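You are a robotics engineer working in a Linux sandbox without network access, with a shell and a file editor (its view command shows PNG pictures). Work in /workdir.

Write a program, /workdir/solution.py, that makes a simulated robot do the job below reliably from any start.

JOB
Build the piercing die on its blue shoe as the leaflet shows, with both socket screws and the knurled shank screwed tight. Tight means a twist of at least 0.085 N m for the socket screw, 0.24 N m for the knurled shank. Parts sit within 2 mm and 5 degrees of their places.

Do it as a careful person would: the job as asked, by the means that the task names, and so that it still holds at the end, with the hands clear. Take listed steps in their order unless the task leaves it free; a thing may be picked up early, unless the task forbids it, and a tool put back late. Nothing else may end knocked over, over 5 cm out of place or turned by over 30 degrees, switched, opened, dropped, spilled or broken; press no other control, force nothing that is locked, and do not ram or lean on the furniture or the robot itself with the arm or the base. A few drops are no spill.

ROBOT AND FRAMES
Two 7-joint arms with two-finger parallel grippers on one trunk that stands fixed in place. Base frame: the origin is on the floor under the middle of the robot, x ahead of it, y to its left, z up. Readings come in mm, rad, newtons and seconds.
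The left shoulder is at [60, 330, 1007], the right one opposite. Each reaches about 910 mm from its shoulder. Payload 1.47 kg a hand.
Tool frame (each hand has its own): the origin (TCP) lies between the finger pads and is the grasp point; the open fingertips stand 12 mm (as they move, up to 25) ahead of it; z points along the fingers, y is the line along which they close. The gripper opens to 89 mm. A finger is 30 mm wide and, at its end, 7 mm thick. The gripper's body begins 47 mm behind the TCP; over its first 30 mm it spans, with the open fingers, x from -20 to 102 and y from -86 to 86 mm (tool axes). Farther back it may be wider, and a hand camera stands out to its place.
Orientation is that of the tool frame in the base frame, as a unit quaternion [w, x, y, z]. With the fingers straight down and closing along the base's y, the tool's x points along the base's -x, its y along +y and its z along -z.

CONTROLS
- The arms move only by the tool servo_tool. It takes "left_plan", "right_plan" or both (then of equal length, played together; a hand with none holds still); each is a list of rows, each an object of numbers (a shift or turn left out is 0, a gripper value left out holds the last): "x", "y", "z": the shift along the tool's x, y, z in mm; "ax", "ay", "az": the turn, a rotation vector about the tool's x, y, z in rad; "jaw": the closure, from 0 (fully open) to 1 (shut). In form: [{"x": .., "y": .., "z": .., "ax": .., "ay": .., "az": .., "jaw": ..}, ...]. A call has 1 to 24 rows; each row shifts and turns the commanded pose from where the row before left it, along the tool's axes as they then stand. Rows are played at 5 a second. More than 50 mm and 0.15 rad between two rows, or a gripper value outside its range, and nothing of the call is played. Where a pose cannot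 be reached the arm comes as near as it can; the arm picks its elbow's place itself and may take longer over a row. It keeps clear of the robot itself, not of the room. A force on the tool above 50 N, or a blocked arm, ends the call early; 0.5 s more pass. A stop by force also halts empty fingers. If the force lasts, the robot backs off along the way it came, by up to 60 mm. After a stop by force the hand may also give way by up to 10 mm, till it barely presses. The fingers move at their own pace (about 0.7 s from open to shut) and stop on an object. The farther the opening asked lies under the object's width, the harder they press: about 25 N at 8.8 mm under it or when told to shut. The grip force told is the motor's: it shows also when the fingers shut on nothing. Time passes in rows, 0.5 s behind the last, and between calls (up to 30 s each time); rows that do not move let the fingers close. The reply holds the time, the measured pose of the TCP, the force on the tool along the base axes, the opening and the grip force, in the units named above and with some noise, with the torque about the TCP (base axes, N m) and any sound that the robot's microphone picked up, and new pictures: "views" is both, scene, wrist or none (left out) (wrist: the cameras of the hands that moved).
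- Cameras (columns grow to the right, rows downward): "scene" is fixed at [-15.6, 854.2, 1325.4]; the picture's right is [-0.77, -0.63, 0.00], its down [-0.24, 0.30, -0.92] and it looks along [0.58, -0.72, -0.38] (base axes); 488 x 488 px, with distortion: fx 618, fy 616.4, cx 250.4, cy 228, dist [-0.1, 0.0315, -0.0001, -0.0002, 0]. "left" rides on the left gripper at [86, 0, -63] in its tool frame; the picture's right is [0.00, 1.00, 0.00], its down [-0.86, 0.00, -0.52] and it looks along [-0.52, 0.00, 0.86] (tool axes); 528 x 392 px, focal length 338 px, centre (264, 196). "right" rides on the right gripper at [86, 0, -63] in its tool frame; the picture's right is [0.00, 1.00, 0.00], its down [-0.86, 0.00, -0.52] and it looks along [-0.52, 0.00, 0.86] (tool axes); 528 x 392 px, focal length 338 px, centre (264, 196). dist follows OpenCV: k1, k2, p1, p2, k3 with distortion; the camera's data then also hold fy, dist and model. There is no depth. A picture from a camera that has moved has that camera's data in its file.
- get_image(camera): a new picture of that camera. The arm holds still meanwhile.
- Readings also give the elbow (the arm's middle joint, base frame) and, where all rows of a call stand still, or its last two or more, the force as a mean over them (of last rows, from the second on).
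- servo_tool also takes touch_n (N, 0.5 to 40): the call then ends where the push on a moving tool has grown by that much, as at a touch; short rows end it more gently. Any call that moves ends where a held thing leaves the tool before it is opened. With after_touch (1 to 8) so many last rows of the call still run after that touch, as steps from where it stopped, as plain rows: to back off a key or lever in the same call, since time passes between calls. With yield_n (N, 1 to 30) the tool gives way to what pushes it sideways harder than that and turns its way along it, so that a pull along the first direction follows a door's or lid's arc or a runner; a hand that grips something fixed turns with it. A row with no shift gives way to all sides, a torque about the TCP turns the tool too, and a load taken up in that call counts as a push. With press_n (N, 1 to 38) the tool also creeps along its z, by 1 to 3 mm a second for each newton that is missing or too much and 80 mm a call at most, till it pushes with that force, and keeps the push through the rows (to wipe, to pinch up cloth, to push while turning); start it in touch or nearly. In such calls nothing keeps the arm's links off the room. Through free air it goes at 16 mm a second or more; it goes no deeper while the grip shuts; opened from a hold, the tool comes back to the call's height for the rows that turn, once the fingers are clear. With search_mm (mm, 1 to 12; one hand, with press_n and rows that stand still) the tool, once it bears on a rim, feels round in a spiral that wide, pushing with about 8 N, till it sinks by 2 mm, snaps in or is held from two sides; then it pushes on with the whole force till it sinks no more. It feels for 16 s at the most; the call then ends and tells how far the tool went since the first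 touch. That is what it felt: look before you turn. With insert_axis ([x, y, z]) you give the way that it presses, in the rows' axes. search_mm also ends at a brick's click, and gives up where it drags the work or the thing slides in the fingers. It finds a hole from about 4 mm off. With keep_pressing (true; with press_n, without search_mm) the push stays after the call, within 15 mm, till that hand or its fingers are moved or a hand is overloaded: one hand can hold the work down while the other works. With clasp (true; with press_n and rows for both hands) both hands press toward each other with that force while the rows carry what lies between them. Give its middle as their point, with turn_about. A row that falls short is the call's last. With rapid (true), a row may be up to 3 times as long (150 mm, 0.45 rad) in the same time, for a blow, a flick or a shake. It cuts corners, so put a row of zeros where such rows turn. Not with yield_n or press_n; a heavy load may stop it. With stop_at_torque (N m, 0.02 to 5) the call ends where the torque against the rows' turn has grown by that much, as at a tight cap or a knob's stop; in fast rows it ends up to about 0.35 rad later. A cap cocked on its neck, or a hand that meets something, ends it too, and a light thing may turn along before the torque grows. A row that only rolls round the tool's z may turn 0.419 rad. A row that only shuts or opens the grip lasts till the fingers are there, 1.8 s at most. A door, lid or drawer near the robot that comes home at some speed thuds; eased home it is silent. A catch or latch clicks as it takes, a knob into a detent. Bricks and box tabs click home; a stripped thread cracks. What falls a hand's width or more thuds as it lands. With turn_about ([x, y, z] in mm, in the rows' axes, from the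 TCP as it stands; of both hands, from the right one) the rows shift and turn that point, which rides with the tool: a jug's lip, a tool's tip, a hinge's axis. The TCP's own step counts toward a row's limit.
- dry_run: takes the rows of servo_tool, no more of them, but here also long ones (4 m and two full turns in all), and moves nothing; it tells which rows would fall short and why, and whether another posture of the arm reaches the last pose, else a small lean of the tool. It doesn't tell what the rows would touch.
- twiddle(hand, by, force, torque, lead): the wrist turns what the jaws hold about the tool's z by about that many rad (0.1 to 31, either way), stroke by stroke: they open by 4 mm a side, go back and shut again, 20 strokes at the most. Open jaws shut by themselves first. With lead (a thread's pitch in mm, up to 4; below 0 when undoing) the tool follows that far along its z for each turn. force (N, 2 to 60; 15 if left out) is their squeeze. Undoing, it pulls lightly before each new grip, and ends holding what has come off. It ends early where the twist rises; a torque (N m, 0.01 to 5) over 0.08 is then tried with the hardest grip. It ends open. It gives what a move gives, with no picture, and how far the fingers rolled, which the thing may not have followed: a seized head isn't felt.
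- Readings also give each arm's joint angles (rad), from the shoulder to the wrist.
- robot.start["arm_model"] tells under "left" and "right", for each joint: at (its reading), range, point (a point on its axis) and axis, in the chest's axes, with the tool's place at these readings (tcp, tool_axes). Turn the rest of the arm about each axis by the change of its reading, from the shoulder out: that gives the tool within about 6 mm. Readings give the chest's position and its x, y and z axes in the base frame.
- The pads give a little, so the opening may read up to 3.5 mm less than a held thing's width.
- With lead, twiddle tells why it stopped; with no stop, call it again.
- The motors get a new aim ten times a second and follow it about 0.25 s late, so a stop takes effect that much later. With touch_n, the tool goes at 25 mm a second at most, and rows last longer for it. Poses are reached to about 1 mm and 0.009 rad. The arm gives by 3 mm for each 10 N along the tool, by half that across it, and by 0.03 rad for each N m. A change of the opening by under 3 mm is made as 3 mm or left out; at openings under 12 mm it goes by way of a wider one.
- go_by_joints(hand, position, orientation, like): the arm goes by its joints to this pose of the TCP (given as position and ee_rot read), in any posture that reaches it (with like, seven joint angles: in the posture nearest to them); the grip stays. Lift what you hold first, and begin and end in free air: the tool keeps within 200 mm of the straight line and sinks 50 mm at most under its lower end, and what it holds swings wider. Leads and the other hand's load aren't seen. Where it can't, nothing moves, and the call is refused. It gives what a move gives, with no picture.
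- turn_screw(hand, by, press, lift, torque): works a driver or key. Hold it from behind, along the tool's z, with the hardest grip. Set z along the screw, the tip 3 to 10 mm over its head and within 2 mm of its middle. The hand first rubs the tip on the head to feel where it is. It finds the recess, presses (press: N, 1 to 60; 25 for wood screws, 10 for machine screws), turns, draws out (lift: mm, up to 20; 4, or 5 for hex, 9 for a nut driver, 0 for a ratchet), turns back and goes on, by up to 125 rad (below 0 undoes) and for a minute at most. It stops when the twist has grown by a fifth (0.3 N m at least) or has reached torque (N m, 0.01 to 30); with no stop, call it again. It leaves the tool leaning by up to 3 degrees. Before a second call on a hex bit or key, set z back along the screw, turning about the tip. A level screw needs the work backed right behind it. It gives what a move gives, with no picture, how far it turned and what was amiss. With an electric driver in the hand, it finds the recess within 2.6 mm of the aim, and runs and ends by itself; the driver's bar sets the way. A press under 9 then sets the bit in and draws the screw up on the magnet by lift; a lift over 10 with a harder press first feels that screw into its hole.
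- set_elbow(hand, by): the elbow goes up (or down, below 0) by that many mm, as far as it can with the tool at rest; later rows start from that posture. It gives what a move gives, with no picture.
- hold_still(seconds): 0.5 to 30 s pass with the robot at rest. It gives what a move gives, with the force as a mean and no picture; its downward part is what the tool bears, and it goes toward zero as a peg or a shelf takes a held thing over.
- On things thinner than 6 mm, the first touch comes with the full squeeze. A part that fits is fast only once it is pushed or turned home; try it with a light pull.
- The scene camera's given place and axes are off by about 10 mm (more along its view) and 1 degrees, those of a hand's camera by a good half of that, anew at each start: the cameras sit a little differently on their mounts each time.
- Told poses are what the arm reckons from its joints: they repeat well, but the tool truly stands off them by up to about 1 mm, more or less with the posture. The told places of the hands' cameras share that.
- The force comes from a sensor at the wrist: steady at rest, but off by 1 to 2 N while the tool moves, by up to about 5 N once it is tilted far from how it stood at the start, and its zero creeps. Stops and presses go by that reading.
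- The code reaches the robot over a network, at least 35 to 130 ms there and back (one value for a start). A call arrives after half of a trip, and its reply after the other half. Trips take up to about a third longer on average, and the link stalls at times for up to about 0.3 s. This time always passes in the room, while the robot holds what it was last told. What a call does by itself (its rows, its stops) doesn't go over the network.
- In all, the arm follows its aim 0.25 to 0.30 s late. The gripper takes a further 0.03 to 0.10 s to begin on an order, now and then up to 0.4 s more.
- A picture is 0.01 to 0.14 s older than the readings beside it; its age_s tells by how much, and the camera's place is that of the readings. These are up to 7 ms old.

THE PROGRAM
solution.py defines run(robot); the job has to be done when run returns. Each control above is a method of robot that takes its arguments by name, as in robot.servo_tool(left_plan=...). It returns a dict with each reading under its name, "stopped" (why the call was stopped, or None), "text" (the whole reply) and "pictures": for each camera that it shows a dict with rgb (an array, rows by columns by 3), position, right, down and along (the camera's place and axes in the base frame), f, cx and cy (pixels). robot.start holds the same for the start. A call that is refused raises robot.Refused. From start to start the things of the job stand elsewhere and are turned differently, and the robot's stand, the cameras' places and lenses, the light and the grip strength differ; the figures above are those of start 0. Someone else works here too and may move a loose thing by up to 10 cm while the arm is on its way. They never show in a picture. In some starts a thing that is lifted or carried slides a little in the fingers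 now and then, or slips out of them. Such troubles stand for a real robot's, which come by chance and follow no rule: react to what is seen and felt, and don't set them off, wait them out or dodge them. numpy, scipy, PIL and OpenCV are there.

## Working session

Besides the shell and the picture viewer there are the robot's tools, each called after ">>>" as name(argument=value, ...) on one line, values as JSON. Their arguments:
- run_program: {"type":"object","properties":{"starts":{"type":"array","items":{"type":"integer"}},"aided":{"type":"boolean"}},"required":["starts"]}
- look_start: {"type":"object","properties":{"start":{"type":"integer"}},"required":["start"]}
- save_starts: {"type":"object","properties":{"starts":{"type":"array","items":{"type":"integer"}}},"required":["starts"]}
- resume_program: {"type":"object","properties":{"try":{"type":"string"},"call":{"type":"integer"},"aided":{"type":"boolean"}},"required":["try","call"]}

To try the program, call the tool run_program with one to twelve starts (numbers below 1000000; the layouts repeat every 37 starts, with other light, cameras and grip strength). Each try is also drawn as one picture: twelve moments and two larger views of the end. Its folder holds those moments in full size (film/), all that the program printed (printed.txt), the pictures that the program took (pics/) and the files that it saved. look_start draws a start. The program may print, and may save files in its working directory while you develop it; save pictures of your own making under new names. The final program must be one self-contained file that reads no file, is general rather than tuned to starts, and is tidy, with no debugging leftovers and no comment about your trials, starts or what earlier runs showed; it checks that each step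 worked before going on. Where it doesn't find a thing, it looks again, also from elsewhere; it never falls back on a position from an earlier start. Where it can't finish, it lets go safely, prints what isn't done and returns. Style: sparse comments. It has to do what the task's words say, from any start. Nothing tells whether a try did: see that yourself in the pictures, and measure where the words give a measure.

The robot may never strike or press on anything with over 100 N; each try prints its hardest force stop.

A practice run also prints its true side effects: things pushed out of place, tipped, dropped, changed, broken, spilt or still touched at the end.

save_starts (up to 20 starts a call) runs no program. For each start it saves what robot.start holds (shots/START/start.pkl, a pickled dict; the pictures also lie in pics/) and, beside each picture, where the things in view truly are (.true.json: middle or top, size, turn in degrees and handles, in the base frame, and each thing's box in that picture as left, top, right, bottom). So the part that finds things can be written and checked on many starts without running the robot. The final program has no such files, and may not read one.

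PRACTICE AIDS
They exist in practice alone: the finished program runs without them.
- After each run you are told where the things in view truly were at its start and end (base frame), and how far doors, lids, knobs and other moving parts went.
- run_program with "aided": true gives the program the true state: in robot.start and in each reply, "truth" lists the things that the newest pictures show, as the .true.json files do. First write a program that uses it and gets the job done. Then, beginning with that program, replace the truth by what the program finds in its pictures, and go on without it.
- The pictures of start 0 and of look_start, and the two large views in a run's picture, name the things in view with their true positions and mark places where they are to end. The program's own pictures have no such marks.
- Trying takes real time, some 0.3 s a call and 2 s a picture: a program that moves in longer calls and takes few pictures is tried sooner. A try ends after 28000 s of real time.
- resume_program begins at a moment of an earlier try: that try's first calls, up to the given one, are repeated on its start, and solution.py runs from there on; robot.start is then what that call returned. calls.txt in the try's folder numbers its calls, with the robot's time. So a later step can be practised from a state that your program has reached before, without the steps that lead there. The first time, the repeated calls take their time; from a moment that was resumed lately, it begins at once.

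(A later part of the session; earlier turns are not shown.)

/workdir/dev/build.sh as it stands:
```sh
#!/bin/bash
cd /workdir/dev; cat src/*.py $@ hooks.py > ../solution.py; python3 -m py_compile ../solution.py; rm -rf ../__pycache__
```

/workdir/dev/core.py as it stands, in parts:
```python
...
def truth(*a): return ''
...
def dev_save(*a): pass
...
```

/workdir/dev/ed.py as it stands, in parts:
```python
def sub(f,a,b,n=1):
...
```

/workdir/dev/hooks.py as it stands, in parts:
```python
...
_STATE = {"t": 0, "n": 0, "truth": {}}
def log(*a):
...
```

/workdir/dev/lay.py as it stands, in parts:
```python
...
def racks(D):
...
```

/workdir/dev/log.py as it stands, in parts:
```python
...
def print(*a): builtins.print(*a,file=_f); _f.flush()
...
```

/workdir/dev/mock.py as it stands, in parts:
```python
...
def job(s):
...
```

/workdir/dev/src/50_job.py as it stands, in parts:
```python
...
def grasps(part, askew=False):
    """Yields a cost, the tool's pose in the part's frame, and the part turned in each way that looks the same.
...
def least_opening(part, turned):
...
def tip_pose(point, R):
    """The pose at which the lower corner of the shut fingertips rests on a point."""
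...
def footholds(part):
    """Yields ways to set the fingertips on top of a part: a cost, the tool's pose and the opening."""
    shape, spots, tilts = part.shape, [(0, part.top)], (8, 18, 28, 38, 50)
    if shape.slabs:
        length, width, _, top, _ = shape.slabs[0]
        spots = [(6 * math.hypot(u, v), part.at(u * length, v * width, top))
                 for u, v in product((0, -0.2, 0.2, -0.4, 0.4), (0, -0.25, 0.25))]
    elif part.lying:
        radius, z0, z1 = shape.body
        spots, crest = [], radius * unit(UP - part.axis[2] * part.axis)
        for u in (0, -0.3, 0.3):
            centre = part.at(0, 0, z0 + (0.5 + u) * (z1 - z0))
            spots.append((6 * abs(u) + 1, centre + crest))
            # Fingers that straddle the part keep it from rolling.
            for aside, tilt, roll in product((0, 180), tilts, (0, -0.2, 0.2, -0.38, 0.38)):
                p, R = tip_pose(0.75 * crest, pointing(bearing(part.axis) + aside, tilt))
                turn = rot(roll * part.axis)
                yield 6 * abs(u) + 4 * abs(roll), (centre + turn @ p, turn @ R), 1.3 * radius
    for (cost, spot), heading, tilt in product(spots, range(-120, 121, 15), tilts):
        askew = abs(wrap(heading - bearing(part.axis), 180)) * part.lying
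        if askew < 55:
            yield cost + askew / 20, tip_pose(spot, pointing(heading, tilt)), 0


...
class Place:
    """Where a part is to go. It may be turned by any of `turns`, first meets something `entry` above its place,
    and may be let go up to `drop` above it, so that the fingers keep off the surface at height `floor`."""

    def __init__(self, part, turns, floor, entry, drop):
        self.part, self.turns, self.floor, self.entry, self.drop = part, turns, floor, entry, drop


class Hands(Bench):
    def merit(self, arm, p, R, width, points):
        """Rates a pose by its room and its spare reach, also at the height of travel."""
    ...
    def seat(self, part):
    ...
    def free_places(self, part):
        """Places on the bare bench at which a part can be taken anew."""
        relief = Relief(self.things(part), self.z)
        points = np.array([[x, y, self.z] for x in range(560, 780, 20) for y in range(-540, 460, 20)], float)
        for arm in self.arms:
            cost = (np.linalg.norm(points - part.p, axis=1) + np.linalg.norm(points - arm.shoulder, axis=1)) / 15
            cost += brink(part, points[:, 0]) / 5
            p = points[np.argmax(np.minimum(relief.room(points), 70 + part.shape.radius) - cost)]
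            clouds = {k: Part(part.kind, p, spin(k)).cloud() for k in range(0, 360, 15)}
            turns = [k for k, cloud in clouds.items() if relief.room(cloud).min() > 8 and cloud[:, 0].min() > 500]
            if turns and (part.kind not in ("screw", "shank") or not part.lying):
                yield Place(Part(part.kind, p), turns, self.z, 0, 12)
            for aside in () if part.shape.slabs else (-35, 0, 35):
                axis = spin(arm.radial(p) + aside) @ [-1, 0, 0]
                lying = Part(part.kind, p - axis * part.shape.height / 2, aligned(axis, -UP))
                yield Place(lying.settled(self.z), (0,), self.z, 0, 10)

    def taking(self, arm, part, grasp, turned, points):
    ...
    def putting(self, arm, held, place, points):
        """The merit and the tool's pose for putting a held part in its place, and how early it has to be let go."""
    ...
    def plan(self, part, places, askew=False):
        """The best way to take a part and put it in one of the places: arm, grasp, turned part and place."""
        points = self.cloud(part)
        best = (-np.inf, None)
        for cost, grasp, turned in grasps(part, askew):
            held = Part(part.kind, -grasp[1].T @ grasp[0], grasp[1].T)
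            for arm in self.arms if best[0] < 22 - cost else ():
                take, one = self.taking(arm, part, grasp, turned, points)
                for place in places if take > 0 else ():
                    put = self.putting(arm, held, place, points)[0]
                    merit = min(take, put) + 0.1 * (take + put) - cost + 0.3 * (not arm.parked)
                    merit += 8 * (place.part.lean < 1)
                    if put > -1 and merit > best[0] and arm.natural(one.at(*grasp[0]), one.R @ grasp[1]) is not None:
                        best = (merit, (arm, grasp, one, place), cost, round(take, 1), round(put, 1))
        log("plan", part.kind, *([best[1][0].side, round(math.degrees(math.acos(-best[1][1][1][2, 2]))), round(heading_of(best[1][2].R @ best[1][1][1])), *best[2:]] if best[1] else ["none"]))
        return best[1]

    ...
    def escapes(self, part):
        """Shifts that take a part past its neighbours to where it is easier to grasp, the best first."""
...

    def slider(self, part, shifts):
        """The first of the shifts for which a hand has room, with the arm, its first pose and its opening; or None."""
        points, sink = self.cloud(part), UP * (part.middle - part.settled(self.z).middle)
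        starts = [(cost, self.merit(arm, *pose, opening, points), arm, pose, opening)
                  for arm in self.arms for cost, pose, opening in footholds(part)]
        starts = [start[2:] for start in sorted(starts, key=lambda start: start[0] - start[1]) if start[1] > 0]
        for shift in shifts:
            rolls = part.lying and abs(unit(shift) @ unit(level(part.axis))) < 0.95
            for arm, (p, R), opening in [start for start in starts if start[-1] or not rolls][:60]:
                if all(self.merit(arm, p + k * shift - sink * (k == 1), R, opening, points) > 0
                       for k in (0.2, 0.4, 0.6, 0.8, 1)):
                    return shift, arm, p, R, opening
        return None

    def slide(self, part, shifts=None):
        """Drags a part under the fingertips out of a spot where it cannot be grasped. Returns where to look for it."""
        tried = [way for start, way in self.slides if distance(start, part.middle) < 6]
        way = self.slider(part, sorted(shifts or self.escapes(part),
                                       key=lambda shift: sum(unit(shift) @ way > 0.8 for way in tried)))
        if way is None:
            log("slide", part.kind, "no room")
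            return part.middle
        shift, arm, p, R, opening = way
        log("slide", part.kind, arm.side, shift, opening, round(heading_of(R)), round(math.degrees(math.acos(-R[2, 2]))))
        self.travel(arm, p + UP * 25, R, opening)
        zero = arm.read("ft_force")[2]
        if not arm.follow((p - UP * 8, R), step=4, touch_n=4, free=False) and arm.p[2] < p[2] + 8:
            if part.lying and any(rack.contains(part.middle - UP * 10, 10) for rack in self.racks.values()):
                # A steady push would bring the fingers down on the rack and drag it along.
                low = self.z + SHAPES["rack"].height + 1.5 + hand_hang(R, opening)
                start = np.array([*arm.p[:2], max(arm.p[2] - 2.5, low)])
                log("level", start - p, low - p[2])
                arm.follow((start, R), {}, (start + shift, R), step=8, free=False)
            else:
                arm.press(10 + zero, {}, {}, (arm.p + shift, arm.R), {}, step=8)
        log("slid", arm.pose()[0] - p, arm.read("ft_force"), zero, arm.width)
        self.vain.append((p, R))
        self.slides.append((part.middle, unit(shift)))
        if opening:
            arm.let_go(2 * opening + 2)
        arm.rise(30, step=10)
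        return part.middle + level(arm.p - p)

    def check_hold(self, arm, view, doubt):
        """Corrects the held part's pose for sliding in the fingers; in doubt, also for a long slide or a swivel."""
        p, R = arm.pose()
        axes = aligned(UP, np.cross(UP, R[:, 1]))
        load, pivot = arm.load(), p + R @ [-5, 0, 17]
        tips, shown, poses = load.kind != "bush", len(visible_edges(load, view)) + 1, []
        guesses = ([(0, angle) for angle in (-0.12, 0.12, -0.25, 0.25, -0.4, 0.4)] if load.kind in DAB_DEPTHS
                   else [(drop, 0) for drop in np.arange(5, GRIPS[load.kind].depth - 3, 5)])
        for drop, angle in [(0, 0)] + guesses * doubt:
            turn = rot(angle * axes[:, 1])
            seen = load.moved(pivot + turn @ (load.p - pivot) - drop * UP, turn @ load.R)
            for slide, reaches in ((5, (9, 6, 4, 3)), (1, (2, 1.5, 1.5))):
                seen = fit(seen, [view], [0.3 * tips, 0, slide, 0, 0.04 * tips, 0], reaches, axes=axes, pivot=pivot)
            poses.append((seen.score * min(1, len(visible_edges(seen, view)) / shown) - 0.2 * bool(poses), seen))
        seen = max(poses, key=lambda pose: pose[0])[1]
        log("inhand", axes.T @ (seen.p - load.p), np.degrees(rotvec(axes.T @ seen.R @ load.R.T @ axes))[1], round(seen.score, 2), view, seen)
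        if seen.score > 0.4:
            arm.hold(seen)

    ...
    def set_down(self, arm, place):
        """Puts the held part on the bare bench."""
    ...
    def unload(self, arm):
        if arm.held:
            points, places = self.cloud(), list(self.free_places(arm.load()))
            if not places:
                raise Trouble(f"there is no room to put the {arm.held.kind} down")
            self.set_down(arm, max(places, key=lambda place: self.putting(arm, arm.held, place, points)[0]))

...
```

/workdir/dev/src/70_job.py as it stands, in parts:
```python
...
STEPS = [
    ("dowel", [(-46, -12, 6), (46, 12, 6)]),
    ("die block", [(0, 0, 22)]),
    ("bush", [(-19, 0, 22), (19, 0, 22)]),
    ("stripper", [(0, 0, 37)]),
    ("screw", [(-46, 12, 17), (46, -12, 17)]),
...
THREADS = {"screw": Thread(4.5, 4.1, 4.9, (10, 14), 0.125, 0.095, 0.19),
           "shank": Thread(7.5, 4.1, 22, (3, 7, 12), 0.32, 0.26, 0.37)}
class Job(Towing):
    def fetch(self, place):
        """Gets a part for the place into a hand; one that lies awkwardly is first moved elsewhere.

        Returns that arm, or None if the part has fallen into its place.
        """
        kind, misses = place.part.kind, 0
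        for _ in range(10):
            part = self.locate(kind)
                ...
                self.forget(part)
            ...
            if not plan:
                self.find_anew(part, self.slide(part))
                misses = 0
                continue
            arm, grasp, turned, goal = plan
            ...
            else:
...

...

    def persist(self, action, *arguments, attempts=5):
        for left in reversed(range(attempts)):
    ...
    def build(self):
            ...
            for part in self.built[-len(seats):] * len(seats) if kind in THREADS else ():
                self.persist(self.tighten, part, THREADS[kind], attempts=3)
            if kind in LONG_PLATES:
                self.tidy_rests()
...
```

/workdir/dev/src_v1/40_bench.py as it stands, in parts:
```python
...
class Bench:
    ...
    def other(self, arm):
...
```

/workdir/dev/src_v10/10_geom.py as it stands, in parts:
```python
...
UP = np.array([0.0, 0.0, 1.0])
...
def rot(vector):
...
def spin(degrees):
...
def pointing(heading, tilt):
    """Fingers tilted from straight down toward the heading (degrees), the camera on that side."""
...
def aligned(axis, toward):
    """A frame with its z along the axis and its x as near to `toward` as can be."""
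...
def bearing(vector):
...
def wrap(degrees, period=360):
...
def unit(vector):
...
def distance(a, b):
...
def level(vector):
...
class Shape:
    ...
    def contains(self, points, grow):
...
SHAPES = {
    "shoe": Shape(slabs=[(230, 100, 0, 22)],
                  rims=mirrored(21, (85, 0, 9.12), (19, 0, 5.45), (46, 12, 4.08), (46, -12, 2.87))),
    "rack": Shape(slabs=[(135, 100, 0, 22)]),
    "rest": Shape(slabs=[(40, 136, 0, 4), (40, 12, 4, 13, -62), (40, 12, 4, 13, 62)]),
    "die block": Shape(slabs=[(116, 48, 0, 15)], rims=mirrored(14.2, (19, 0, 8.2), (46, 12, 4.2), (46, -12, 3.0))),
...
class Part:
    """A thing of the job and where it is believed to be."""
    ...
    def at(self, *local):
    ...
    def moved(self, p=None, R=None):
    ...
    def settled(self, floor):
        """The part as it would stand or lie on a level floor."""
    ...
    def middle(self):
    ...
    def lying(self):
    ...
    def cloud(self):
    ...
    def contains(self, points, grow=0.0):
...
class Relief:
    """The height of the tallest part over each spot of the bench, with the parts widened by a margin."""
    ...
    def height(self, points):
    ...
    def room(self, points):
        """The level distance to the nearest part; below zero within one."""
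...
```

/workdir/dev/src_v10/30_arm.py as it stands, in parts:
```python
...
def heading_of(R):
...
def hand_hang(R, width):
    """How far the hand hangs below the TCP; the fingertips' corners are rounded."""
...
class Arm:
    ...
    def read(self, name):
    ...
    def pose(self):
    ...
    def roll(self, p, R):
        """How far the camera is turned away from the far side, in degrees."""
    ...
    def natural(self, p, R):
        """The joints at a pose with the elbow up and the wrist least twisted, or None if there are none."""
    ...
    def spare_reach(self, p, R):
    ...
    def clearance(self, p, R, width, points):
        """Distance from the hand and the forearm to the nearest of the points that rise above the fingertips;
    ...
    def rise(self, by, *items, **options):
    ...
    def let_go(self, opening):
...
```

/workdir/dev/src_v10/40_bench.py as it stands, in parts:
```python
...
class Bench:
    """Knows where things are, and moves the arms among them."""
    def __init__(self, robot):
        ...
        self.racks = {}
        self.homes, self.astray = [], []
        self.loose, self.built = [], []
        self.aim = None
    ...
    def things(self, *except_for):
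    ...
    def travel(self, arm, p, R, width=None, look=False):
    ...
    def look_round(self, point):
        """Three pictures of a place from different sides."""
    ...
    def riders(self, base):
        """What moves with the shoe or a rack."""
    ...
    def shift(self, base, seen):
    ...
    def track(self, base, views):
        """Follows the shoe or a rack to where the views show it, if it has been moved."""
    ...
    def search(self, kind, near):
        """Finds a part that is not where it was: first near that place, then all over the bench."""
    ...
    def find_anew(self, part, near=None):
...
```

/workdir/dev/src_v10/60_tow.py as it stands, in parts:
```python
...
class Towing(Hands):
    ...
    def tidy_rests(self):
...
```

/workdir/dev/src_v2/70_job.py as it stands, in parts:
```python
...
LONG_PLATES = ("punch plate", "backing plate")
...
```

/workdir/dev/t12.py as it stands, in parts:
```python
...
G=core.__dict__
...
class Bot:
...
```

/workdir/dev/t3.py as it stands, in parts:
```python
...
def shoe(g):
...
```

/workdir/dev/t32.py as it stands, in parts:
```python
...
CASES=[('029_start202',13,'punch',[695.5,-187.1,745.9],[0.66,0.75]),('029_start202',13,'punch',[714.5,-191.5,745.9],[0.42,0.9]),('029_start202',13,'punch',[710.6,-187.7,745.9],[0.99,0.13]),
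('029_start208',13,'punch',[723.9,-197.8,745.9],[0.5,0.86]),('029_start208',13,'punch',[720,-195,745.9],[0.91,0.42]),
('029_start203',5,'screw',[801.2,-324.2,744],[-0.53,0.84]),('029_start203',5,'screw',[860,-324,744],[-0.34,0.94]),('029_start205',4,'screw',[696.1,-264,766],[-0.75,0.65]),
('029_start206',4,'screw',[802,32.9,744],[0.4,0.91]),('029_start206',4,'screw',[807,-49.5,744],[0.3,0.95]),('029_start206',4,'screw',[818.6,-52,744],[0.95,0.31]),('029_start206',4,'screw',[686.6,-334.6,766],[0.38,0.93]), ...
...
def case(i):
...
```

```bash
cd /workdir/dev; cat > t33.py <<'E'
from t32 import *
i=int(sys.argv[1]); J,part=case(i); pts=J.cloud(part); places=list(J.free_places(part))
print([(p.part.p.round(),round(bearing(p.part.axis))) for p in places])
for askew in(False,True):
  rows=[]
  for cost,grasp,turned in grasps(part,askew):
    held=Part(part.kind,-grasp[1].T@grasp[0],grasp[1].T)
    for arm in J.arms:
        one=turned[0]; p,R=one.at(*grasp[0]),one.R@grasp[1]; w=least_opening(part,one)
        take=J.taking(arm,part,grasp,turned,pts)[0]
        rows.append((round(take,1),cost,arm.side,round(math.degrees(math.acos(-grasp[1][2,2]))),round(heading_of(R)),'reach',round(arm.spare_reach(p,R)),round(arm.spare_reach([*p[:2],J.z+175],R)),'low',round(p[2]-hand_hang(R,w)-J.z,1),'room',round(arm.clearance(p,R,w,pts),1),'put',round(max(J.putting(arm,held,pl,pts)[0] for pl in places),1) if take>0 else None))
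  rows.sort(key=lambda r:-r[0]-100*(r[6]>3 and r[7]>0 and r[11]>0))
  for r in rows[:10]: print(r)
  print()
E
python3 t33.py 10; python3 t33.py 6
```

```text
[(array([655., 288., 743.]), 142), (array([659., 299., 743.]), 177), (array([656., 310., 743.]), -148), (array([ 653., -474.,  743.]), 132), (array([ 658., -464.,  743.]), 167), (array([ 658., -453.,  743.]), -158)]
(np.float64(6.3), 1.0, 'right', 125, 18, 'reach', 40, 46, 'low', np.float64(1.0), 'room', np.float64(5.8), 'put', np.float64(-40.3))
(np.float64(5.8), 9.0, 'right', 125, 18, 'reach', 45, 51, 'low', np.float64(0.6), 'room', np.float64(5.3), 'put', np.float64(-44.7))
(np.float64(5.6), 6.0, 'right', 125, 18, 'reach', 68, 74, 'low', np.float64(0.3), 'room', np.float64(5.1), 'put', np.float64(-64.8))
(np.float64(4.3), 3.0, 'right', 125, 18, 'reach', 59, 65, 'low', np.float64(1.0), 'room', np.float64(3.8), 'put', np.float64(-57.0))
(-20, 0.0, 'right', 125, 18, 'reach', 41, 47, 'low', np.float64(-4.0), 'room', np.float64(1.1), 'put', None)
(-13, 1.0, 'right', 144, 18, 'reach', 61, 87, 'low', np.float64(1.1), 'room', np.float64(-12.8), 'put', None)
(-13, 9.0, 'right', 144, 18, 'reach', 65, 92, 'low', np.float64(0.7), 'room', np.float64(-12.4), 'put', None)
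(-13, 3.0, 'right', 144, 18, 'reach', 80, 107, 'low', np.float64(1.0), 'room', np.float64(-12.1), 'put', None)
(-13, 6.0, 'right', 144, 18, 'reach', 88, 116, 'low', np.float64(0.3), 'room', np.float64(-13.6), 'put', None)
(-20, 6.0, 'right', 105, 18, 'reach', 8, -2, 'low', np.float64(0.2), 'room', 25.0, 'put', None)

(10.8, 3.75, 'right', 125, 48, 'reach', 41, 44, 'low', np.float64(2.0), 'room', np.float64(11.1), 'put', np.float64(-54.5))
(np.float64(9.8), 5.625, 'right', 125, 63, 'reach', 18, 18, 'low', np.float64(2.2), 'room', np.float64(13.3), 'put', np.float64(-54.5))
(np.float64(7.0), 5.625, 'left', 125, -27, 'reach', 16, 21, 'low', np.float64(2.2), 'room', np.float64(6.5), 'put', np.float64(-41.4))
(np.float64(6.8), 1.875, 'right', 125, 3, 'reach', 51, 55, 'low', np.float64(1.8), 'room', np.float64(6.4), 'put', np.float64(-54.5))
(np.float64(6.6), 3.75, 'left', 125, -12, 'reach', 11, 16, 'low', np.float64(2.0), 'room', np.float64(6.4), 'put', np.float64(-41.4))
(np.float64(6.6), 3.75, 'right', 125, -12, 'reach', 36, 38, 'low', np.float64(2.0), 'room', np.float64(6.4), 'put', np.float64(-54.5))
(np.float64(5.8), 5.625, 'right', 125, -27, 'reach', 10, 10, 'low', np.float64(2.2), 'room', np.float64(6.5), 'put', np.float64(-54.5))
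(np.float64(4.9), 1.875, 'right', 125, 33, 'reach', 53, 58, 'low', np.float64(1.8), 'room', np.float64(4.5), 'put', np.float64(-54.5))
(np.float64(-9.4), 3.75, 'right', 144, 48, 'reach', 68, 86, 'low', np.float64(1.9), 'room', np.float64(-6.4), 'put', None)
(np.float64(-11.8), 1.875, 'right', 144, 33, 'reach', 77, 101, 'low', np.float64(1.8), 'room', np.float64(-8.8), 'put', None)

[(array([ 641., -439.,  742.]), 93), (array([ 652., -435.,  742.]), 128), (array([ 658., -426.,  742.]), 163), (array([ 654., -433.,  742.]), 136), (array([ 659., -423.,  742.]), 171), (array([ 657., -412.,  742.]), -154)]
(np.float64(-56.5), 1.0, 'right', 36, 110, 'reach', -36, -35, 'low', np.float64(-20.6), 'room', np.float64(-5.6), 'put', None)
(np.float64(-56.5), 1.0, 'right', 36, -70, 'reach', -36, -35, 'low', np.float64(1.0), 'room', np.float64(-4.2), 'put', None)
(np.float64(-57.0), 9.0, 'right', 36, 110, 'reach', -37, -35, 'low', np.float64(-21.0), 'room', np.float64(-6.0), 'put', None)
(np.float64(-57.0), 9.0, 'right', 36, -70, 'reach', -37, -35, 'low', np.float64(0.6), 'room', np.float64(-4.2), 'put', None)
(np.float64(-57.0), 1.0, 'right', 45, 110, 'reach', -37, -41, 'low', np.float64(-0.3), 'room', np.float64(-4.2), 'put', None)
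(np.float64(-57.0), 1.0, 'right', 45, -70, 'reach', -37, -41, 'low', np.float64(1.1), 'room', np.float64(-4.2), 'put', None)
(np.float64(-57.1), 0.0, 'right', 36, 110, 'reach', -37, -35, 'low', np.float64(-25.6), 'room', np.float64(-6.2), 'put', None)
(np.float64(-57.1), 0.0, 'right', 36, -70, 'reach', -37, -35, 'low', np.float64(-4.0), 'room', np.float64(-4.2), 'put', None)
(np.float64(-57.3), 0.0, 'right', 45, 110, 'reach', -37, -41, 'low', np.float64(-5.2), 'room', np.float64(-4.2), 'put', None)
(np.float64(-57.3), 0.0, 'right', 45, -70, 'reach', -37, -41, 'low', np.float64(-3.7), 'room', np.float64(-4.2), 'put', None)

(np.float64(-10.2), 3.75, 'right', 55, -40, 'reach', 7, 2, 'low', np.float64(2.2), 'room', np.float64(-7.2), 'put', None)
(-13, 1.875, 'right', 36, -55, 'reach', 6, 11, 'low', np.float64(1.7), 'room', np.float64(-24.8), 'put', None)
(-13, 3.75, 'right', 36, -40, 'reach', 41, 49, 'low', np.float64(1.9), 'room', np.float64(-24.9), 'put', None)
(-13, 5.625, 'right', 36, -25, 'reach', 64, 75, 'low', np.float64(2.1), 'room', np.float64(-24.8), 'put', None)
(-13, 1.875, 'right', 30, -55, 'reach', 10, 18, 'low', np.float64(1.7), 'room', np.float64(-24.1), 'put', None)
(-13, 3.75, 'right', 30, -40, 'reach', 48, 60, 'low', np.float64(1.8), 'room', np.float64(-24.8), 'put', None)
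(-13, 5.625, 'right', 30, -25, 'reach', 71, 87, 'low', np.float64(2.0), 'room', np.float64(-24.9), 'put', None)
(-13, 3.75, 'right', 55, 140, 'reach', 7, 2, 'low', np.float64(2.2), 'room', np.float64(-16.0), 'put', None)
(-13, 5.625, 'right', 55, -25, 'reach', 24, 20, 'low', np.float64(2.4), 'room', np.float64(-12.8), 'put', None)
(-13, 3.75, 'right', 45, -40, 'reach', 28, 29, 'low', np.float64(2.0), 'room', np.float64(-24.2), 'put', None)
```

```bash
cd /workdir/dev; python3 - <<'E'
from ed import sub
f='50_job.py'
sub(f,'''    and may be let go up to `drop` above it, so that the fingers keep off the surface at height `floor`."""

    def __init__(self, part, turns, floor, entry, drop):
        self.part, self.turns, self.floor, self.entry, self.drop = part, turns, floor, entry, drop
''','''    and may be let go up to `drop` above it, so that the fingers keep off the surface at height `floor`.
    `cost` tells how awkward it is to take it from there."""

    def __init__(self, part, turns, floor, entry, drop, cost=0.0):
        self.part, self.turns, self.floor, self.entry, self.drop, self.cost = part, turns, floor, entry, drop, cost
''')
sub(f,'''(-35, 0, 35):
                axis''','''range(-180, 180, 36):
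                axis''')
sub(f,'''yield Place(lying.settled(self.z), (0,), self.z, 0, 10)''','''yield Place(lying.settled(self.z), (0,), self.z, 0, 10, 8 + max(abs(aside) - 36, 0) / 9)''')
sub(f,'''                    merit = min(take, put) + 0.1 * (take + put) - cost + 0.3 * (not arm.parked)
                    merit += 8 * (place.part.lean < 1)
''','''                    merit = min(take, put) + 0.1 * (take + put) - cost - place.cost + 0.3 * (not arm.parked)
''')
sub(f,"if best[0] < 22 - cost else ()","if best[0] < 14 - cost else ()")
sub(f,'''            self.set_down(arm, max(places, key=lambda place: self.putting(arm, arm.held, place, points)[0]))''',
'''            merits = [self.putting(arm, arm.held, place, points)[0] - place.cost / 3 for place in places]
            self.set_down(arm, places[int(np.argmax(merits))])''')
E
python3 t32.py; python3 t33.py 5 | cut -c1-200 | sed 's/np.float64//g'
```

```text
('029_start202', 13, 'punch', [695.5, -187.1, 745.9], [0.66, 0.75])
    plan punch none
    plan punch none
    plan punch right 90 94 5.625 0.9 10.3
('029_start202', 13, 'punch', [714.5, -191.5, 745.9], [0.42, 0.9])
    plan punch none
    plan punch none
    plan punch none
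('029_start202', 13, 'punch', [710.6, -187.7, 745.9], [0.99, 0.13])
    plan punch none
    plan punch none
    plan punch none
('029_start208', 13, 'punch', [723.9, -197.8, 745.9], [0.5, 0.86])
    plan punch none
    plan punch none
    plan punch none
('029_start208', 13, 'punch', [720, -195, 745.9], [0.91, 0.42])
    plan punch none
    plan punch none
    plan punch none
('029_start203', 5, 'screw', [801.2, -324.2, 744], [-0.53, 0.84])
    plan screw none
    plan screw none
    plan screw none
('029_start203', 5, 'screw', [860, -324, 744], [-0.34, 0.94])
    plan screw none
    plan screw none
    plan screw none
('029_start205', 4, 'screw', [696.1, -264, 766], [-0.75, 0.65])
    plan screw none
    plan screw none
    plan screw none
('029_start206', 4, 'screw', [802, 32.9, 744], [0.4, 0.91])
    plan screw none
    plan screw right 125 66 3.0 3.4 10.1
('029_start206', 4, 'screw', [807, -49.5, 744], [0.3, 0.95])
    plan screw none
    plan screw right 125 72 3.0 6.2 10.1
('029_start206', 4, 'screw', [818.6, -52, 744], [0.95, 0.31])
    plan screw none
    plan screw right 125 18 1.0 6.3 10.1
('029_start206', 4, 'screw', [686.6, -334.6, 766], [0.38, 0.93])
    plan screw none
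    plan screw right 75 -112 6.0 2.4 11.0
('029_start206', 4, 'screw', [696.9, -311.4, 766], [0.02, 1])
    plan screw none
    plan screw none
    plan screw right 105 44 5.625 2.1 10.1
[(array([ 628., -405.,  742.]), -52), (array([ 622., -415.,  742.]), -16), (array([ 622., -426.,  742.]), 20), (array([ 629., -436.,  742.]), 56), (array([ 641., -439.,  742.]), 92), (array([ 652., -4
((-11.6), 3.0, 'right', 62, 122, 'reach', 26, 14, 'low', (1.3), 'room', (-8.6), 'put', None)
((-12.0), 6.0, 'right', 62, 122, 'reach', 22, 11, 'low', (0.6), 'room', (-9.0), 'put', None)
(-13, 1.0, 'right', 36, -58, 'reach', 61, 65, 'low', (1.0), 'room', (-14.9), 'put', None)
(-13, 9.0, 'right', 36, -58, 'reach', 59, 63, 'low', (0.6), 'room', (-19.0), 'put', None)
(-13, 3.0, 'right', 36, -58, 'reach', 55, 59, 'low', (1.0), 'room', (-24.4), 'put', None)
(-13, 1.0, 'right', 30, -58, 'reach', 63, 71, 'low', (0.9), 'room', (-13.8), 'put', None)
(-13, 9.0, 'right', 30, -58, 'reach', 61, 70, 'low', (0.5), 'room', (-14.9), 'put', None)
(-13, 3.0, 'right', 30, -58, 'reach', 57, 66, 'low', (0.9), 'room', (-20.6), 'put', None)
(-13, 1.0, 'right', 55, 122, 'reach', 45, 36, 'low', (1.3), 'room', (-15.0), 'put', None)
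(-13, 1.0, 'right', 55, -58, 'reach', 45, 36, 'low', (1.3), 'room', (-15.0), 'put', None)

((-7.0), 5.625, 'right', 75, -13, 'reach', 18, 3, 'low', (2.8), 'room', (-4.0), 'put', None)
((-10.9), 5.625, 'right', 36, -13, 'reach', 130, 146, 'low', (2.1), 'room', (-7.9), 'put', None)
((-11.0), 3.75, 'right', 75, -28, 'reach', 14, -1, 'low', (2.6), 'room', (-8.0), 'put', None)
((-11.8), 1.875, 'right', 62, 137, 'reach', 45, 35, 'low', (2.1), 'room', (-8.8), 'put', None)
((-11.8), 1.875, 'right', 62, -43, 'reach', 45, 35, 'low', (2.1), 'room', (-8.8), 'put', None)
((-12.0), 5.625, 'right', 45, -13, 'reach', 115, 122, 'low', (2.3), 'room', (-9.0), 'put', None)
((-12.6), 5.625, 'right', 30, -13, 'reach', 135, 158, 'low', (2.0), 'room', (-9.6), 'put', None)
((-12.8), 3.75, 'right', 62, -28, 'reach', 59, 50, 'low', (2.3), 'room', (-9.8), 'put', None)
(-13, 1.875, 'right', 36, -73, 'reach', 10, 11, 'low', (1.7), 'room', (-24.9), 'put', None)
(-13, 1.875, 'right', 36, -43, 'reach', 93, 101, 'low', (1.7), 'room', (-13.6), 'put', None)
```

```bash
cd /workdir/dev; python3 - <<'E'
from ed import sub
f='50_job.py'
sub(f,'''            if part.lying and any(rack.contains(part.middle - UP * 10, 10) for rack in self.racks.values()):
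''','''            if not part.shape.slabs and part.middle[2] > self.z + 18 and self.rack_near(part, 10):
''')
sub(f,'''    def check_hold(self, arm, view, doubt):''','''    def rack_near(self, part, gap):
        spot = level(part.middle) + UP * self.z
        return next((rack for rack in self.racks.values() if rack.contains(spot, gap)), None)

    def make_room(self, part):
        """Draws a rack a little away from a part that lies beside it, once at most. Returns whether it tried."""
        rack = self.rack_near(part, 60)
        if not rack or rack in self.shoved or self.rack_near(part, 0):
            return False
        relief, cloud = Relief(self.things(rack, *self.riders(rack)), self.z), rack.cloud()
        shifts = [spin(k) @ [35, 0, 0] for k in range(0, 360, 15)]
        shifts = [shift for shift in shifts if shift @ (rack.p - part.middle) > 0
                  and relief.room(cloud + shift).min() > 2]
        shifts.sort(key=lambda shift: -np.linalg.norm(cloud + shift - part.middle, axis=1).min())
        if shifts:
            self.shoved.append(rack)
            self.shift(rack, rack.moved(rack.p + level(self.slide(rack, shifts) - rack.middle)))
            self.track(rack, self.look_round(rack.top))
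        return bool(shifts)

    def check_hold(self, arm, view, doubt):''')
sub('40_bench.py','''        self.homes, self.astray = [], []
''','''        self.homes, self.astray, self.shoved = [], [], []
''')
f='70_job.py'
sub(f,'''        kind, misses = place.part.kind, 0
        for _ in range(10):''','''        kind, misses, slid = place.part.kind, 0, False
        for _ in range(10):''')
sub(f,'''                self.find_anew(part, self.slide(part))
                misses = 0
''','''                self.find_anew(part, part.middle if slid and self.make_room(part) else self.slide(part))
                misses, slid = 0, True
''')
E
cat > t34.py <<'E'
from t32 import *
def slide(J,part,shifts=None):
    way=J.slider(part,shifts); 
    if not way: print('    no room'); return part.middle
    print('    slide',way[0],way[1].side,(way[2]-part.p).round(),round(heading_of(way[3])),round(math.degrees(math.acos(-way[3][2,2])))); return part.middle+way[0]
Job.slide=slide; Job.track=lambda *a:None; Job.look_round=lambda *a:None
for i in range(8):
    J,part=case(i); J.shoved=[]; print(CASES[i])
    print('   ',J.make_room(part))
    if not (J.plan(part,[J.seat(J.aim)]) or J.plan(part,list(J.free_places(part))) or J.plan(part,list(J.free_places(part)),True)):
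        slide(J,part,J.escapes(part))
E
python3 t34.py | grep -v "none"
```

```text
('029_start202', 13, 'punch', [695.5, -187.1, 745.9], [0.66, 0.75])
    slide [ -0. -35.   0.] right [ 5.  0. 50.] 0 18
    True
    plan punch right 144 49 3.0 3.4 10.3
('029_start202', 13, 'punch', [714.5, -191.5, 745.9], [0.42, 0.9])
    slide [ -0. -35.   0.] right [ 5.  0. 50.] 0 18
    True
    plan punch right 144 50 1.875 1.1 10.3
('029_start202', 13, 'punch', [710.6, -187.7, 745.9], [0.99, 0.13])
    slide [ -0. -35.   0.] right [ 5.  0. 50.] 0 18
    True
    slide [  2.6  -19.83   0.  ] right [ 8. -5. 31.] 8 51
('029_start208', 13, 'punch', [723.9, -197.8, 745.9], [0.5, 0.86])
    slide [ -9.06 -33.81   0.  ] right [ 5. -1. 50.] -15 18
    True
    plan punch right 75 60 6.0 1.6 10.3
('029_start208', 13, 'punch', [720, -195, 745.9], [0.91, 0.42])
    slide [ -9.06 -33.81   0.  ] right [ 5. -1. 50.] -15 18
    True
    plan punch right 125 25 3.0 5.0 10.2
('029_start203', 5, 'screw', [801.2, -324.2, 744], [-0.53, 0.84])
    slide [-35.   0.   0.] right [  2. -27.  50.] 0 18
    True
    plan screw right 75 -28 3.75 2.3 11.0
('029_start203', 5, 'screw', [860, -324, 744], [-0.34, 0.94])
    False
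    slide [ -28.1  -157.51    0.  ] right [-9. -7. 27.] -72 23
('029_start205', 4, 'screw', [696.1, -264, 766], [-0.75, 0.65])
    False
    no room
```

```bash
cd /workdir/dev; python3 - <<'E'
from ed import sub
f='50_job.py'
sub(f,'''        askew = abs(wrap(heading - bearing(part.axis), 180)) * part.lying
        if askew < 55:
            yield cost + askew / 20, tip_pose(spot, pointing(heading, tilt)), 0
''','''        askew = abs(wrap(heading - bearing(part.axis), 180)) * part.lying
        yield cost + (askew / 30) ** 2, tip_pose(spot, pointing(heading, tilt)), 0
''')
sub(f,'''        for shift in shifts:
            rolls = part.lying and abs(unit(shift) @ unit(level(part.axis))) < 0.95
            for arm, (p, R), opening in [start for start in starts if start[-1] or not rolls][:60]:
''','''        for may_roll, shift in product((False, True), shifts):
            rolls = part.lying and abs(unit(shift) @ unit(level(part.axis))) < 0.95
            for arm, (p, R), opening in [start for start in starts if (rolls and not start[-1]) == may_roll][:60]:
''')
sub(f,'''            if not part.shape.slabs and part.middle[2] > self.z + 18 and self.rack_near(part, 10):
                # A steady push would bring the fingers down on the rack and drag it along.
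                low = self.z + SHAPES["rack"].height + 1.5 + hand_hang(R, opening)
''','''            on_rack = part.middle[2] > self.z + 18 and self.rack_near(part, 10) is not None
            if part.shape.tubes and (on_rack or part.shape.body[0] < 4.5):
                # A steady push would bring the fingers down beside the part.
                low = self.z + SHAPES["rack"].height * on_rack + 1.5 + hand_hang(R, opening)
''')
f='70_job.py'
sub(f,'''    def persist(self, action''','''    def fasten(self, part):
        """Tightens a part. If that fails, it may have missed its hole, so it is looked for and put in anew."""
        try:
            self.persist(self.tighten, part, THREADS[part.kind], attempts=2)
        except Trouble:
            self.built.remove(part)
            self.aim, self.phantoms, part.turns = part, [], 0.0
            self.search(part.kind, part.top)
            self.persist(self.install, part)
            self.persist(self.tighten, part, THREADS[part.kind], attempts=2)

    def persist(self, action''')
sub(f,'''                self.persist(self.tighten, part, THREADS[kind], attempts=3)
''','''                self.fasten(part)
''')
E
cat > exp6.py <<'E'
MODES = {}
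SEED = 2
RESUME = None
def experiment(job):
    """lays small parts in awkward spots and fetches them again"""
    rnd = np.random.default_rng(_STATE["layout"] + SEED)
    job.persist(job.bring_within_reach, "backing plate", attempts=2); job.tidy_rests()
    def spot(kind):
        rack = job.racks["left" if kind == "dowel" else "right"]
        mode = rnd.choice(["channel", "round", "rack", "behind"], p=[0.4, 0.25, 0.25, 0.1] if kind == "punch" else [0.1, 0.35, 0.4, 0.15])
        while True:
            if mode == "channel":
                q = np.array([rnd.uniform(680, 750), job.shoe.p[1] + np.sign(rack.p[1] - job.shoe.p[1]) * rnd.uniform(125, 150), job.z])
            elif mode == "behind":
                q = np.array([rnd.uniform(775, 810), rnd.uniform(-150, 50), job.z])
            else:
                q = rack.at(rnd.uniform(-100, 100), rnd.uniform(-80, 80), 1)
                if rack.contains(q, -10) != (mode == "rack") or mode == "round" and rack.contains(q, 10): continue
            return mode, q
    def drop(arm, kind):
        points, relief = job.cloud(), Relief(job.things(), job.z)
        for _ in range(6):
            mode, q = spot(kind)
            for k in range(400):
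                axis = spin(rnd.uniform(0, 360)) @ rot([0, math.radians(rnd.uniform(30, 60)), 0]) @ UP
                part = Part(kind, q - axis * 12, aligned(axis, spin(rnd.uniform(0, 360))[:, 0]))
                c = part.cloud(); part.p[2] += (relief.height(c) - c[:, 2]).max() + 3 + k / 12
                R = part.R @ arm.held.R.T; p = part.p - R @ arm.held.p
                if R[2, 2] < -0.4 and abs(R[2, 1]) < 0.45 and abs(arm.roll(p, R)) < 90 and job.merit(arm, p, R, arm.width + 8, points) > 4 and arm.natural(p, R) is not None:
                    job.travel(arm, p, R); arm.let_go(arm.width + 5); arm.rise(30)
                    log("DROP row", kind, mode, part.middle, k)
                    return True
    for kind, seats in STEPS:
        if kind in ("bush", "backing plate", "shank"): continue
        end = _STATE["t"] + {"dowel": 40, "screw": 300, "punch": 350}.get(kind, 0)
        for local in seats:
            dev_save(job)
            seat = Part(kind, job.shoe.at(*local), job.shoe.R)
            try:
                while _STATE["t"] < end:
                    job.aim, job.vain, job.phantoms = seat, [], []
                    for arm in job.arms: job.unload(arm)
                    arm = job.persist(job.fetch, job.seat(seat), attempts=2 if _STATE["t"] < end - 150 else 1)
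                    log("FETCHED", kind, truth(kind))
                    if arm and not drop(arm, kind): break
                job.persist(job.install, seat, attempts=1 if kind in ("screw", "punch") else 3)
                log("INSTALLED", kind, truth(kind))
            except Trouble as t:
                log("TROUBLE SKIP", kind, t)
                for arm in job.arms: arm.dropped = None
                if kind in ("screw", "punch"): break
        if kind in LONG_PLATES: job.tidy_rests()
E
python3 t34.py | grep -v "none" | tail -7; (python3 t12.py "[26]" | tail -3) & python3 t29.py screw,punch,dowel 25; wait
```

```text
    plan screw right 75 -28 3.75 2.3 11.0
('029_start203', 5, 'screw', [860, -324, 744], [-0.34, 0.94])
    False
    slide [ -28.1  -157.51    0.  ] right [-9. -7. 27.] -72 23
('029_start205', 4, 'screw', [696.1, -264, 766], [-0.75, 0.65])
    False
    no room
screw {'mat direct': 2, 'mat none': 1, 'mat via': 5, 'rack direct': 5, 'rack none': 1, 'rack via': 11} 0.4s
punch {'mat direct': 5, 'mat none': 2, 'mat via': 1, 'rack direct': 4, 'rack none': 6, 'rack via': 7} 0.4s
   plan shank right 25 34 0.0 11.0 10.9
   strokes right 75.0 7
26 t=842 n=368 sw=2 cpu 19 ['PUSH backing plate']
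dowel {'mat direct': 6, 'mat none': 2, 'mat via': 1, 'rack direct': 10, 'rack none': 4, 'rack via': 2} 0.2s
```

```bash
cd /workdir/dev; cat > t35.py <<'E'
from t32 import *
J,part=case(7); pts=J.cloud(part)
es=J.escapes(part); print(len(es),[e.round()[:2] for e in es[:10]])
st=sorted([(round(float(J.merit(arm,*pose,o,pts)),1),round(cost,1),arm.side,o,round(heading_of(pose[1])),round(math.degrees(math.acos(-pose[1][2,2])))) for arm in J.arms for cost,pose,o in footholds(part)],reverse=True)
print(st[:12])
print([(p.kind,p.p.round()) for p in J.loose if distance(p.p,part.p)<90])
E
python3 t35.py
```

```text
16 [array([ 68., -59.]), array([ 8., 39.]), array([ 121., -105.]), array([ 91., -79.]), array([19.,  7.]), array([ 15., -13.]), array([39., -8.]), array([ 30., -26.]), array([13., 15.]), array([ 45., -39.])]
[(6.2, 6.3, 'right', 0, 15, 8), (5.9, 5.6, 'right', 0, 75, 18), (5.8, 9.2, 'right', 0, 45, 8), (5.7, 6.6, 'right', 0, 30, 8), (5.6, 8.4, 'right', 0, 30, 8), (5.4, 7.9, 'right', 0, 60, 8), (4.8, 4.7, 'right', 0, 0, 18), (4.6, 11.0, 'right', 0, 45, 8), (4.5, 7.9, 'right', 0, 60, 18), (4.3, 6.6, 'right', 0, 30, 18), (4.2, 6.3, 'right', 0, 15, 18), (3.9, 9.2, 'right', 0, 45, 18)]
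[('screw', array([ 710., -276.,  765.])), ('punch', array([ 675., -249.,  746.])), ('punch', array([ 698., -288.,  746.])), ('screw', array([ 773., -295.,  746.])), ('tube', array([ 734., -231.,  762.])), ('key', array([ 734., -231.,  746.]))]
```

```bash
cd /workdir/dev; cat >> t35.py <<'E'
sink=UP*(part.middle-part.settled(J.z).middle); print(sink)
for sh in es:
    best=max((min(float(J.merit(arm,p+k*sh-sink*(k==1),R,o,pts)) for k in(0,.2,.4,.6,.8,1)),min(float(J.merit(arm,p+k*sh,R,o,pts)) for k in(0,.2,.4,.6,.8,1)),round(heading_of(R))) for arm in [J.right] for cost,(p,R),o in footholds(part))
    best2=max(min(float(J.merit(arm,p+k*sh,R,o,pts)) for k in(0,.2,.4,.6,.8,1)) for arm in [J.right] for cost,(p,R),o in footholds(part))
    print(sh.round(),best,best2)
E
python3 t35.py | tail -17
```

```text
[ 0.  0. 22.]
[ 68. -59.   0.] (-4.708206190948231, -4.167238912123818, 30) -2.607061512172635
[ 8. 39.  0.] (-4.501668625212159, -2.5568335728410574, 30) 2.9565295523268054
[ 121. -105.    0.] (-3.6304936555454272, -2.5530894471140435, 45) 2.568496087889331
[ 91. -79.   0.] (-2.352358539272254, -2.352358539272254, 75) -2.352358539272254
[19.  7.  0.] (-4.778862683659451, 4.264655654557206, 30) 4.264655654557206
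[ 15. -13.   0.] (-4.219552952202973, 2.9864502241108313, 30) 4.591507958663195
[39. -8.  0.] (-5.21891210959233, -3.0277896428963356, 30) 5.886846738617535
[ 30. -26.   0.] (-4.688991608083398, -3.99292479200753, 30) 4.591507958663195
[13. 15.  0.] (-5.127854087153787, -2.678851351677398, 30) 2.4036991888554016
[ 45. -39.   0.] (-4.52489463934606, -4.3094031747070245, 30) 2.7549894047489425
[118. -23.   0.] (-3.1726588199854326, -3.1726588199854326, 45) -2.8951429514598903
[ 88. -17.   0.] (-6.023632925653825, -4.006635478252306, 75) -2.286233582637987
[ 59. -11.   0.] (-5.006172202989473, -4.607143137565787, 30) 4.900166722954182
[ 4. 20.  0.] (-4.030220950090318, 2.9565295523268054, 30) 4.82601081892365
[20. -4.  0.] (-5.248119449183629, 3.7243626393353257, 30) 5.886846738617535
[157. -30.   0.] (-3.047050433703353, -3.047050433703353, 45) -3.047050433703353
```

```bash
cd /workdir/dev; python3 - <<'E'
from ed import sub
f='50_job.py'
sub(f,'''            on_rack = part.middle[2] > self.z + 18 and self.rack_near(part, 10) is not None
            if part.shape.tubes and (on_rack or part.shape.body[0] < 4.5):
                # A steady push would bring the fingers down beside the part.
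                low = self.z + SHAPES["rack"].height * on_rack + 1.5 + hand_hang(R, opening)
''','''            if self.slides_level(part):
                floor = Relief([other for other in self.things() if not other.shape.tubes], self.z).height(part.middle)
                low = floor + 1.5 + hand_hang(R, opening)
''')
sub(f,'''    def slider(self, part, shifts):''','''    def slides_level(self, part):
        """Whether the fingers must keep their height, as a steady push would bring them down beside the part."""
        return bool(part.shape.tubes) and (part.middle[2] > self.z + 18 or part.shape.body[0] < 4.5)

    def slider(self, part, shifts):''')
sub(f,'''        points, sink = self.cloud(part), UP * (part.middle - part.settled(self.z).middle)
''','''        points = self.cloud(part)
        sink = UP * (part.middle - part.settled(self.z).middle) * (not self.slides_level(part))
''')
sub(f,'''    def rack_near(self, part, gap):
        spot = level(part.middle) + UP * self.z
        return next((rack for rack in self.racks.values() if rack.contains(spot, gap)), None)

''','')
sub(f,'''        rack = self.rack_near(part, 60)
        if not rack or rack in self.shoved or self.rack_near(part, 0):
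''','''        rack = min(self.racks.values(), key=lambda rack: distance(rack.p, part.p), default=None)
        if not rack or rack in self.shoved or not rack.contains(part.middle, 60) or part.middle[2] > self.z + 18:
''')
E
python3 t34.py | grep -v "none" | tail -7; grep -n "def slide" -A34 src/50_job.py | sed -n 20,75p
```

```text
    plan screw right 75 -28 3.75 2.3 11.0
('029_start203', 5, 'screw', [860, -324, 744], [-0.34, 0.94])
    False
    slide [ -28.1  -157.51    0.  ] right [-9. -7. 27.] -72 23
('029_start205', 4, 'screw', [696.1, -264, 766], [-0.75, 0.65])
    False
    slide [ 7.57 39.28  0.  ] right [-14.  27.  30.] -39 43
289:    def slide(self, part, shifts=None):
290-        """Drags a part under the fingertips out of a spot where it cannot be grasped. Returns where to look for it."""
291-        tried = [way for start, way in self.slides if distance(start, part.middle) < 6]
292-        way = self.slider(part, sorted(shifts or self.escapes(part),
293-                                       key=lambda shift: sum(unit(shift) @ way > 0.8 for way in tried)))
294-        if way is None:
295-            log("slide", part.kind, "no room")
296-            return part.middle
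297-        shift, arm, p, R, opening = way
298-        log("slide", part.kind, arm.side, shift, opening, round(heading_of(R)), round(math.degrees(math.acos(-R[2, 2]))))
299-        self.travel(arm, p + UP * 25, R, opening)
300-        zero = arm.read("ft_force")[2]
301-        if not arm.follow((p - UP * 8, R), step=4, touch_n=4, free=False) and arm.p[2] < p[2] + 8:
302-            if self.slides_level(part):
303-                floor = Relief([other for other in self.things() if not other.shape.tubes], self.z).height(part.middle)
304-                low = floor + 1.5 + hand_hang(R, opening)
305-                start = np.array([*arm.p[:2], max(arm.p[2] - 2.5, low)])
306-                log("level", start - p, low - p[2])
307-                arm.follow((start, R), {}, (start + shift, R), step=8, free=False)
308-            else:
309-                arm.press(10 + zero, {}, {}, (arm.p + shift, arm.R), {}, step=8)
310-        log("slid", arm.pose()[0] - p, arm.read("ft_force"), zero, arm.width)
311-        self.vain.append((p, R))
312-        self.slides.append((part.middle, unit(shift)))
313-        if opening:
314-            arm.let_go(2 * opening + 2)
315-        arm.rise(30, step=10)
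316-        return part.middle + level(arm.p - p)
317-
318-    def make_room(self, part):
319-        """Draws a rack a little away from a part that lies beside it, once at most. Returns whether it tried."""
320-        rack = min(self.racks.values(), key=lambda rack: distance(rack.p, part.p), default=None)
321-        if not rack or rack in self.shoved or not rack.contains(part.middle, 60) or part.middle[2] > self.z + 18:
322-            return False
323-        relief, cloud = Relief(self.things(rack, *self.riders(rack)), self.z), rack.cloud()
```

```bash
cd /workdir/dev; sed -i 's/rnd.uniform(-80, 80), 1)/rnd.uniform(-80, 80), 11)/' exp6.py; cp -r src src_v11; ./build.sh exp6.py; cat > t36.py <<'E'
from t12 import *
import t12
t12.VERB=False
exec(open('exp6.py').read(),G)
G['dev_save']=lambda j:None; G['truth']=lambda k:''
J=job(26); B=J.robot=Bot(J); B.kind='tow'
class S(dict):
    def __getitem__(s,k): return B.t if k=='t' else 3
G['_STATE']=S()
_f=Job.fetch
def f(s,place): B.kind=place.part.kind; return _f(s,place)
Job.fetch=f
_s=Bench.search
def search(s,kind,near):
    if kind in('screw','punch','dowel'):
        axis=spin(np.random.uniform(0,360))[:,0]; s.next=Part(kind,np.array([620,-450,745.])-axis*19,aligned(axis,-UP)).settled(s.z)
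    return _s(s,kind,near)
Bench.search=search
G['log']=lambda *a: print(round(B.t),*[x for x in a if not isinstance(x,(Part,View))]) if a[0] in('plan','DROP row','TROUBLE','TROUBLE SKIP','slide') else None
G['experiment'](J)
E
python3 t36.py 2>&1 | tail -60
```

```text
207 plan stripper right 10 -76 0.0 10.3 10.1
235 plan screw right 12 1 0.0 11.0 10.1
253 DROP row screw round [ 648.92 -242.33  760.33] 1
261 plan screw right 62 2 1.0 10.6 4.3
278 DROP row screw round [ 657.11 -356.86  762.12] 22
284 plan screw right 36 49 1.0 10.5 7.2
301 DROP row screw rack [ 706.87 -263.57  782.49] 47
309 plan screw right 55 -64 1.0 10.6 5.9
330 DROP row screw rack [ 705.27 -239.79  779.35] 9
337 plan screw right 36 41 1.0 10.5 7.2
357 DROP row screw rack [ 687.61 -326.95  777.1 ] 4
364 plan screw right 55 25 1.0 7.0 5.9
381 DROP row screw rack [ 698.9  -282.92  781.18] 23
387 plan screw right 36 -4 1.0 10.9 7.2
407 DROP row screw rack [ 712.83 -226.38  793.12] 162
414 plan screw right 36 34 1.0 10.6 7.2
436 DROP row screw rack [ 744.1  -221.83  876.35] 14
444 plan screw right 36 68 1.0 10.3 7.2
465 DROP row screw round [ 637.33 -268.27  759.33] 3
472 plan screw right 36 98 1.0 10.1 7.2
491 DROP row screw rack [ 727.06 -274.86  879.55] 58
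502 plan screw right 36 88 1.0 10.1 7.2
524 DROP row screw rack [ 704.01 -226.99  785.12] 44
531 plan screw right 36 -71 1.0 10.5 7.2
550 DROP row screw rack [ 695.41 -233.33  783.07] 0
560 plan screw right 55 22 1.0 4.8 5.9
586 plan screw right 28 16 1.4 10.9 10.2
611 plan pillar left 25 -11 0.0 11.0 11.0
635 plan pillar left 25 -11 0.0 10.9 11.0
657 plan spring left 40 -39 0.0 11.0 5.1
680 plan spring right 40 16 0.0 11.0 5.0
739 plan punch plate left 32 -63 0.7 10.5 10.5
770 plan punch right 12 16 0.0 10.9 9.7
789 DROP row punch rack [ 693.61 -308.02  783.86] 1
797 plan punch right 30 -19 1.0 10.9 7.3
818 DROP row punch rack [ 692.82 -259.06  790.27] 38
826 plan punch right 62 63 1.0 10.4 7.8
847 DROP row punch round [ 741.54 -177.54  787.05] 86
859 plan punch right 62 75 1.0 10.3 7.8
879 DROP row punch channel [ 704.88 -195.52  777.7 ] 2
885 plan punch right 62 115 1.0 10.0 7.8
911 DROP row punch channel [ 717.46 -199.41  773.7 ] 13
919 plan punch right 62 135 1.0 9.8 7.8
942 DROP row punch rack [ 731.46 -297.3   783.11] 11
949 plan punch right 62 -75 1.0 10.5 7.8
968 DROP row punch channel [ 730.09 -193.68  862.62] 46
975 plan punch right 62 48 1.0 10.5 7.8
995 DROP row punch round [ 641.88 -364.53  759.02] 3
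1003 plan punch right 62 -67 1.0 10.6 7.8
1022 DROP row punch round [ 763.82 -183.22  777.76] 204
1029 plan punch right 62 -144 1.0 9.9 7.8
1053 DROP row punch round [ 790.14 -288.35  763.58] 67
1060 plan punch right 30 3 1.0 10.9 7.3
1077 DROP row punch rack [ 707.7  -216.82  788.02] 71
1083 plan punch right 62 -127 1.0 10.1 7.8
1109 DROP row punch rack [ 752.64 -223.66  875.7 ] 8
1120 plan punch right 62 -48 1.0 10.7 7.8
1141 DROP row punch channel [ 726.6  -174.1   821.36] 44
1149 plan punch right 62 29 1.0 10.7 7.8
1179 plan punch right 12 1 0.0 11.0 9.7
```

```bash
cd /workdir/dev; sed -i 's/if R\[2, 2\] < -0.4 and/if part.middle[2] < job.z + 65 and R[2, 2] < -0.4 and/' exp6.py; ./build.sh exp6.py
```

```text
(no output)
```

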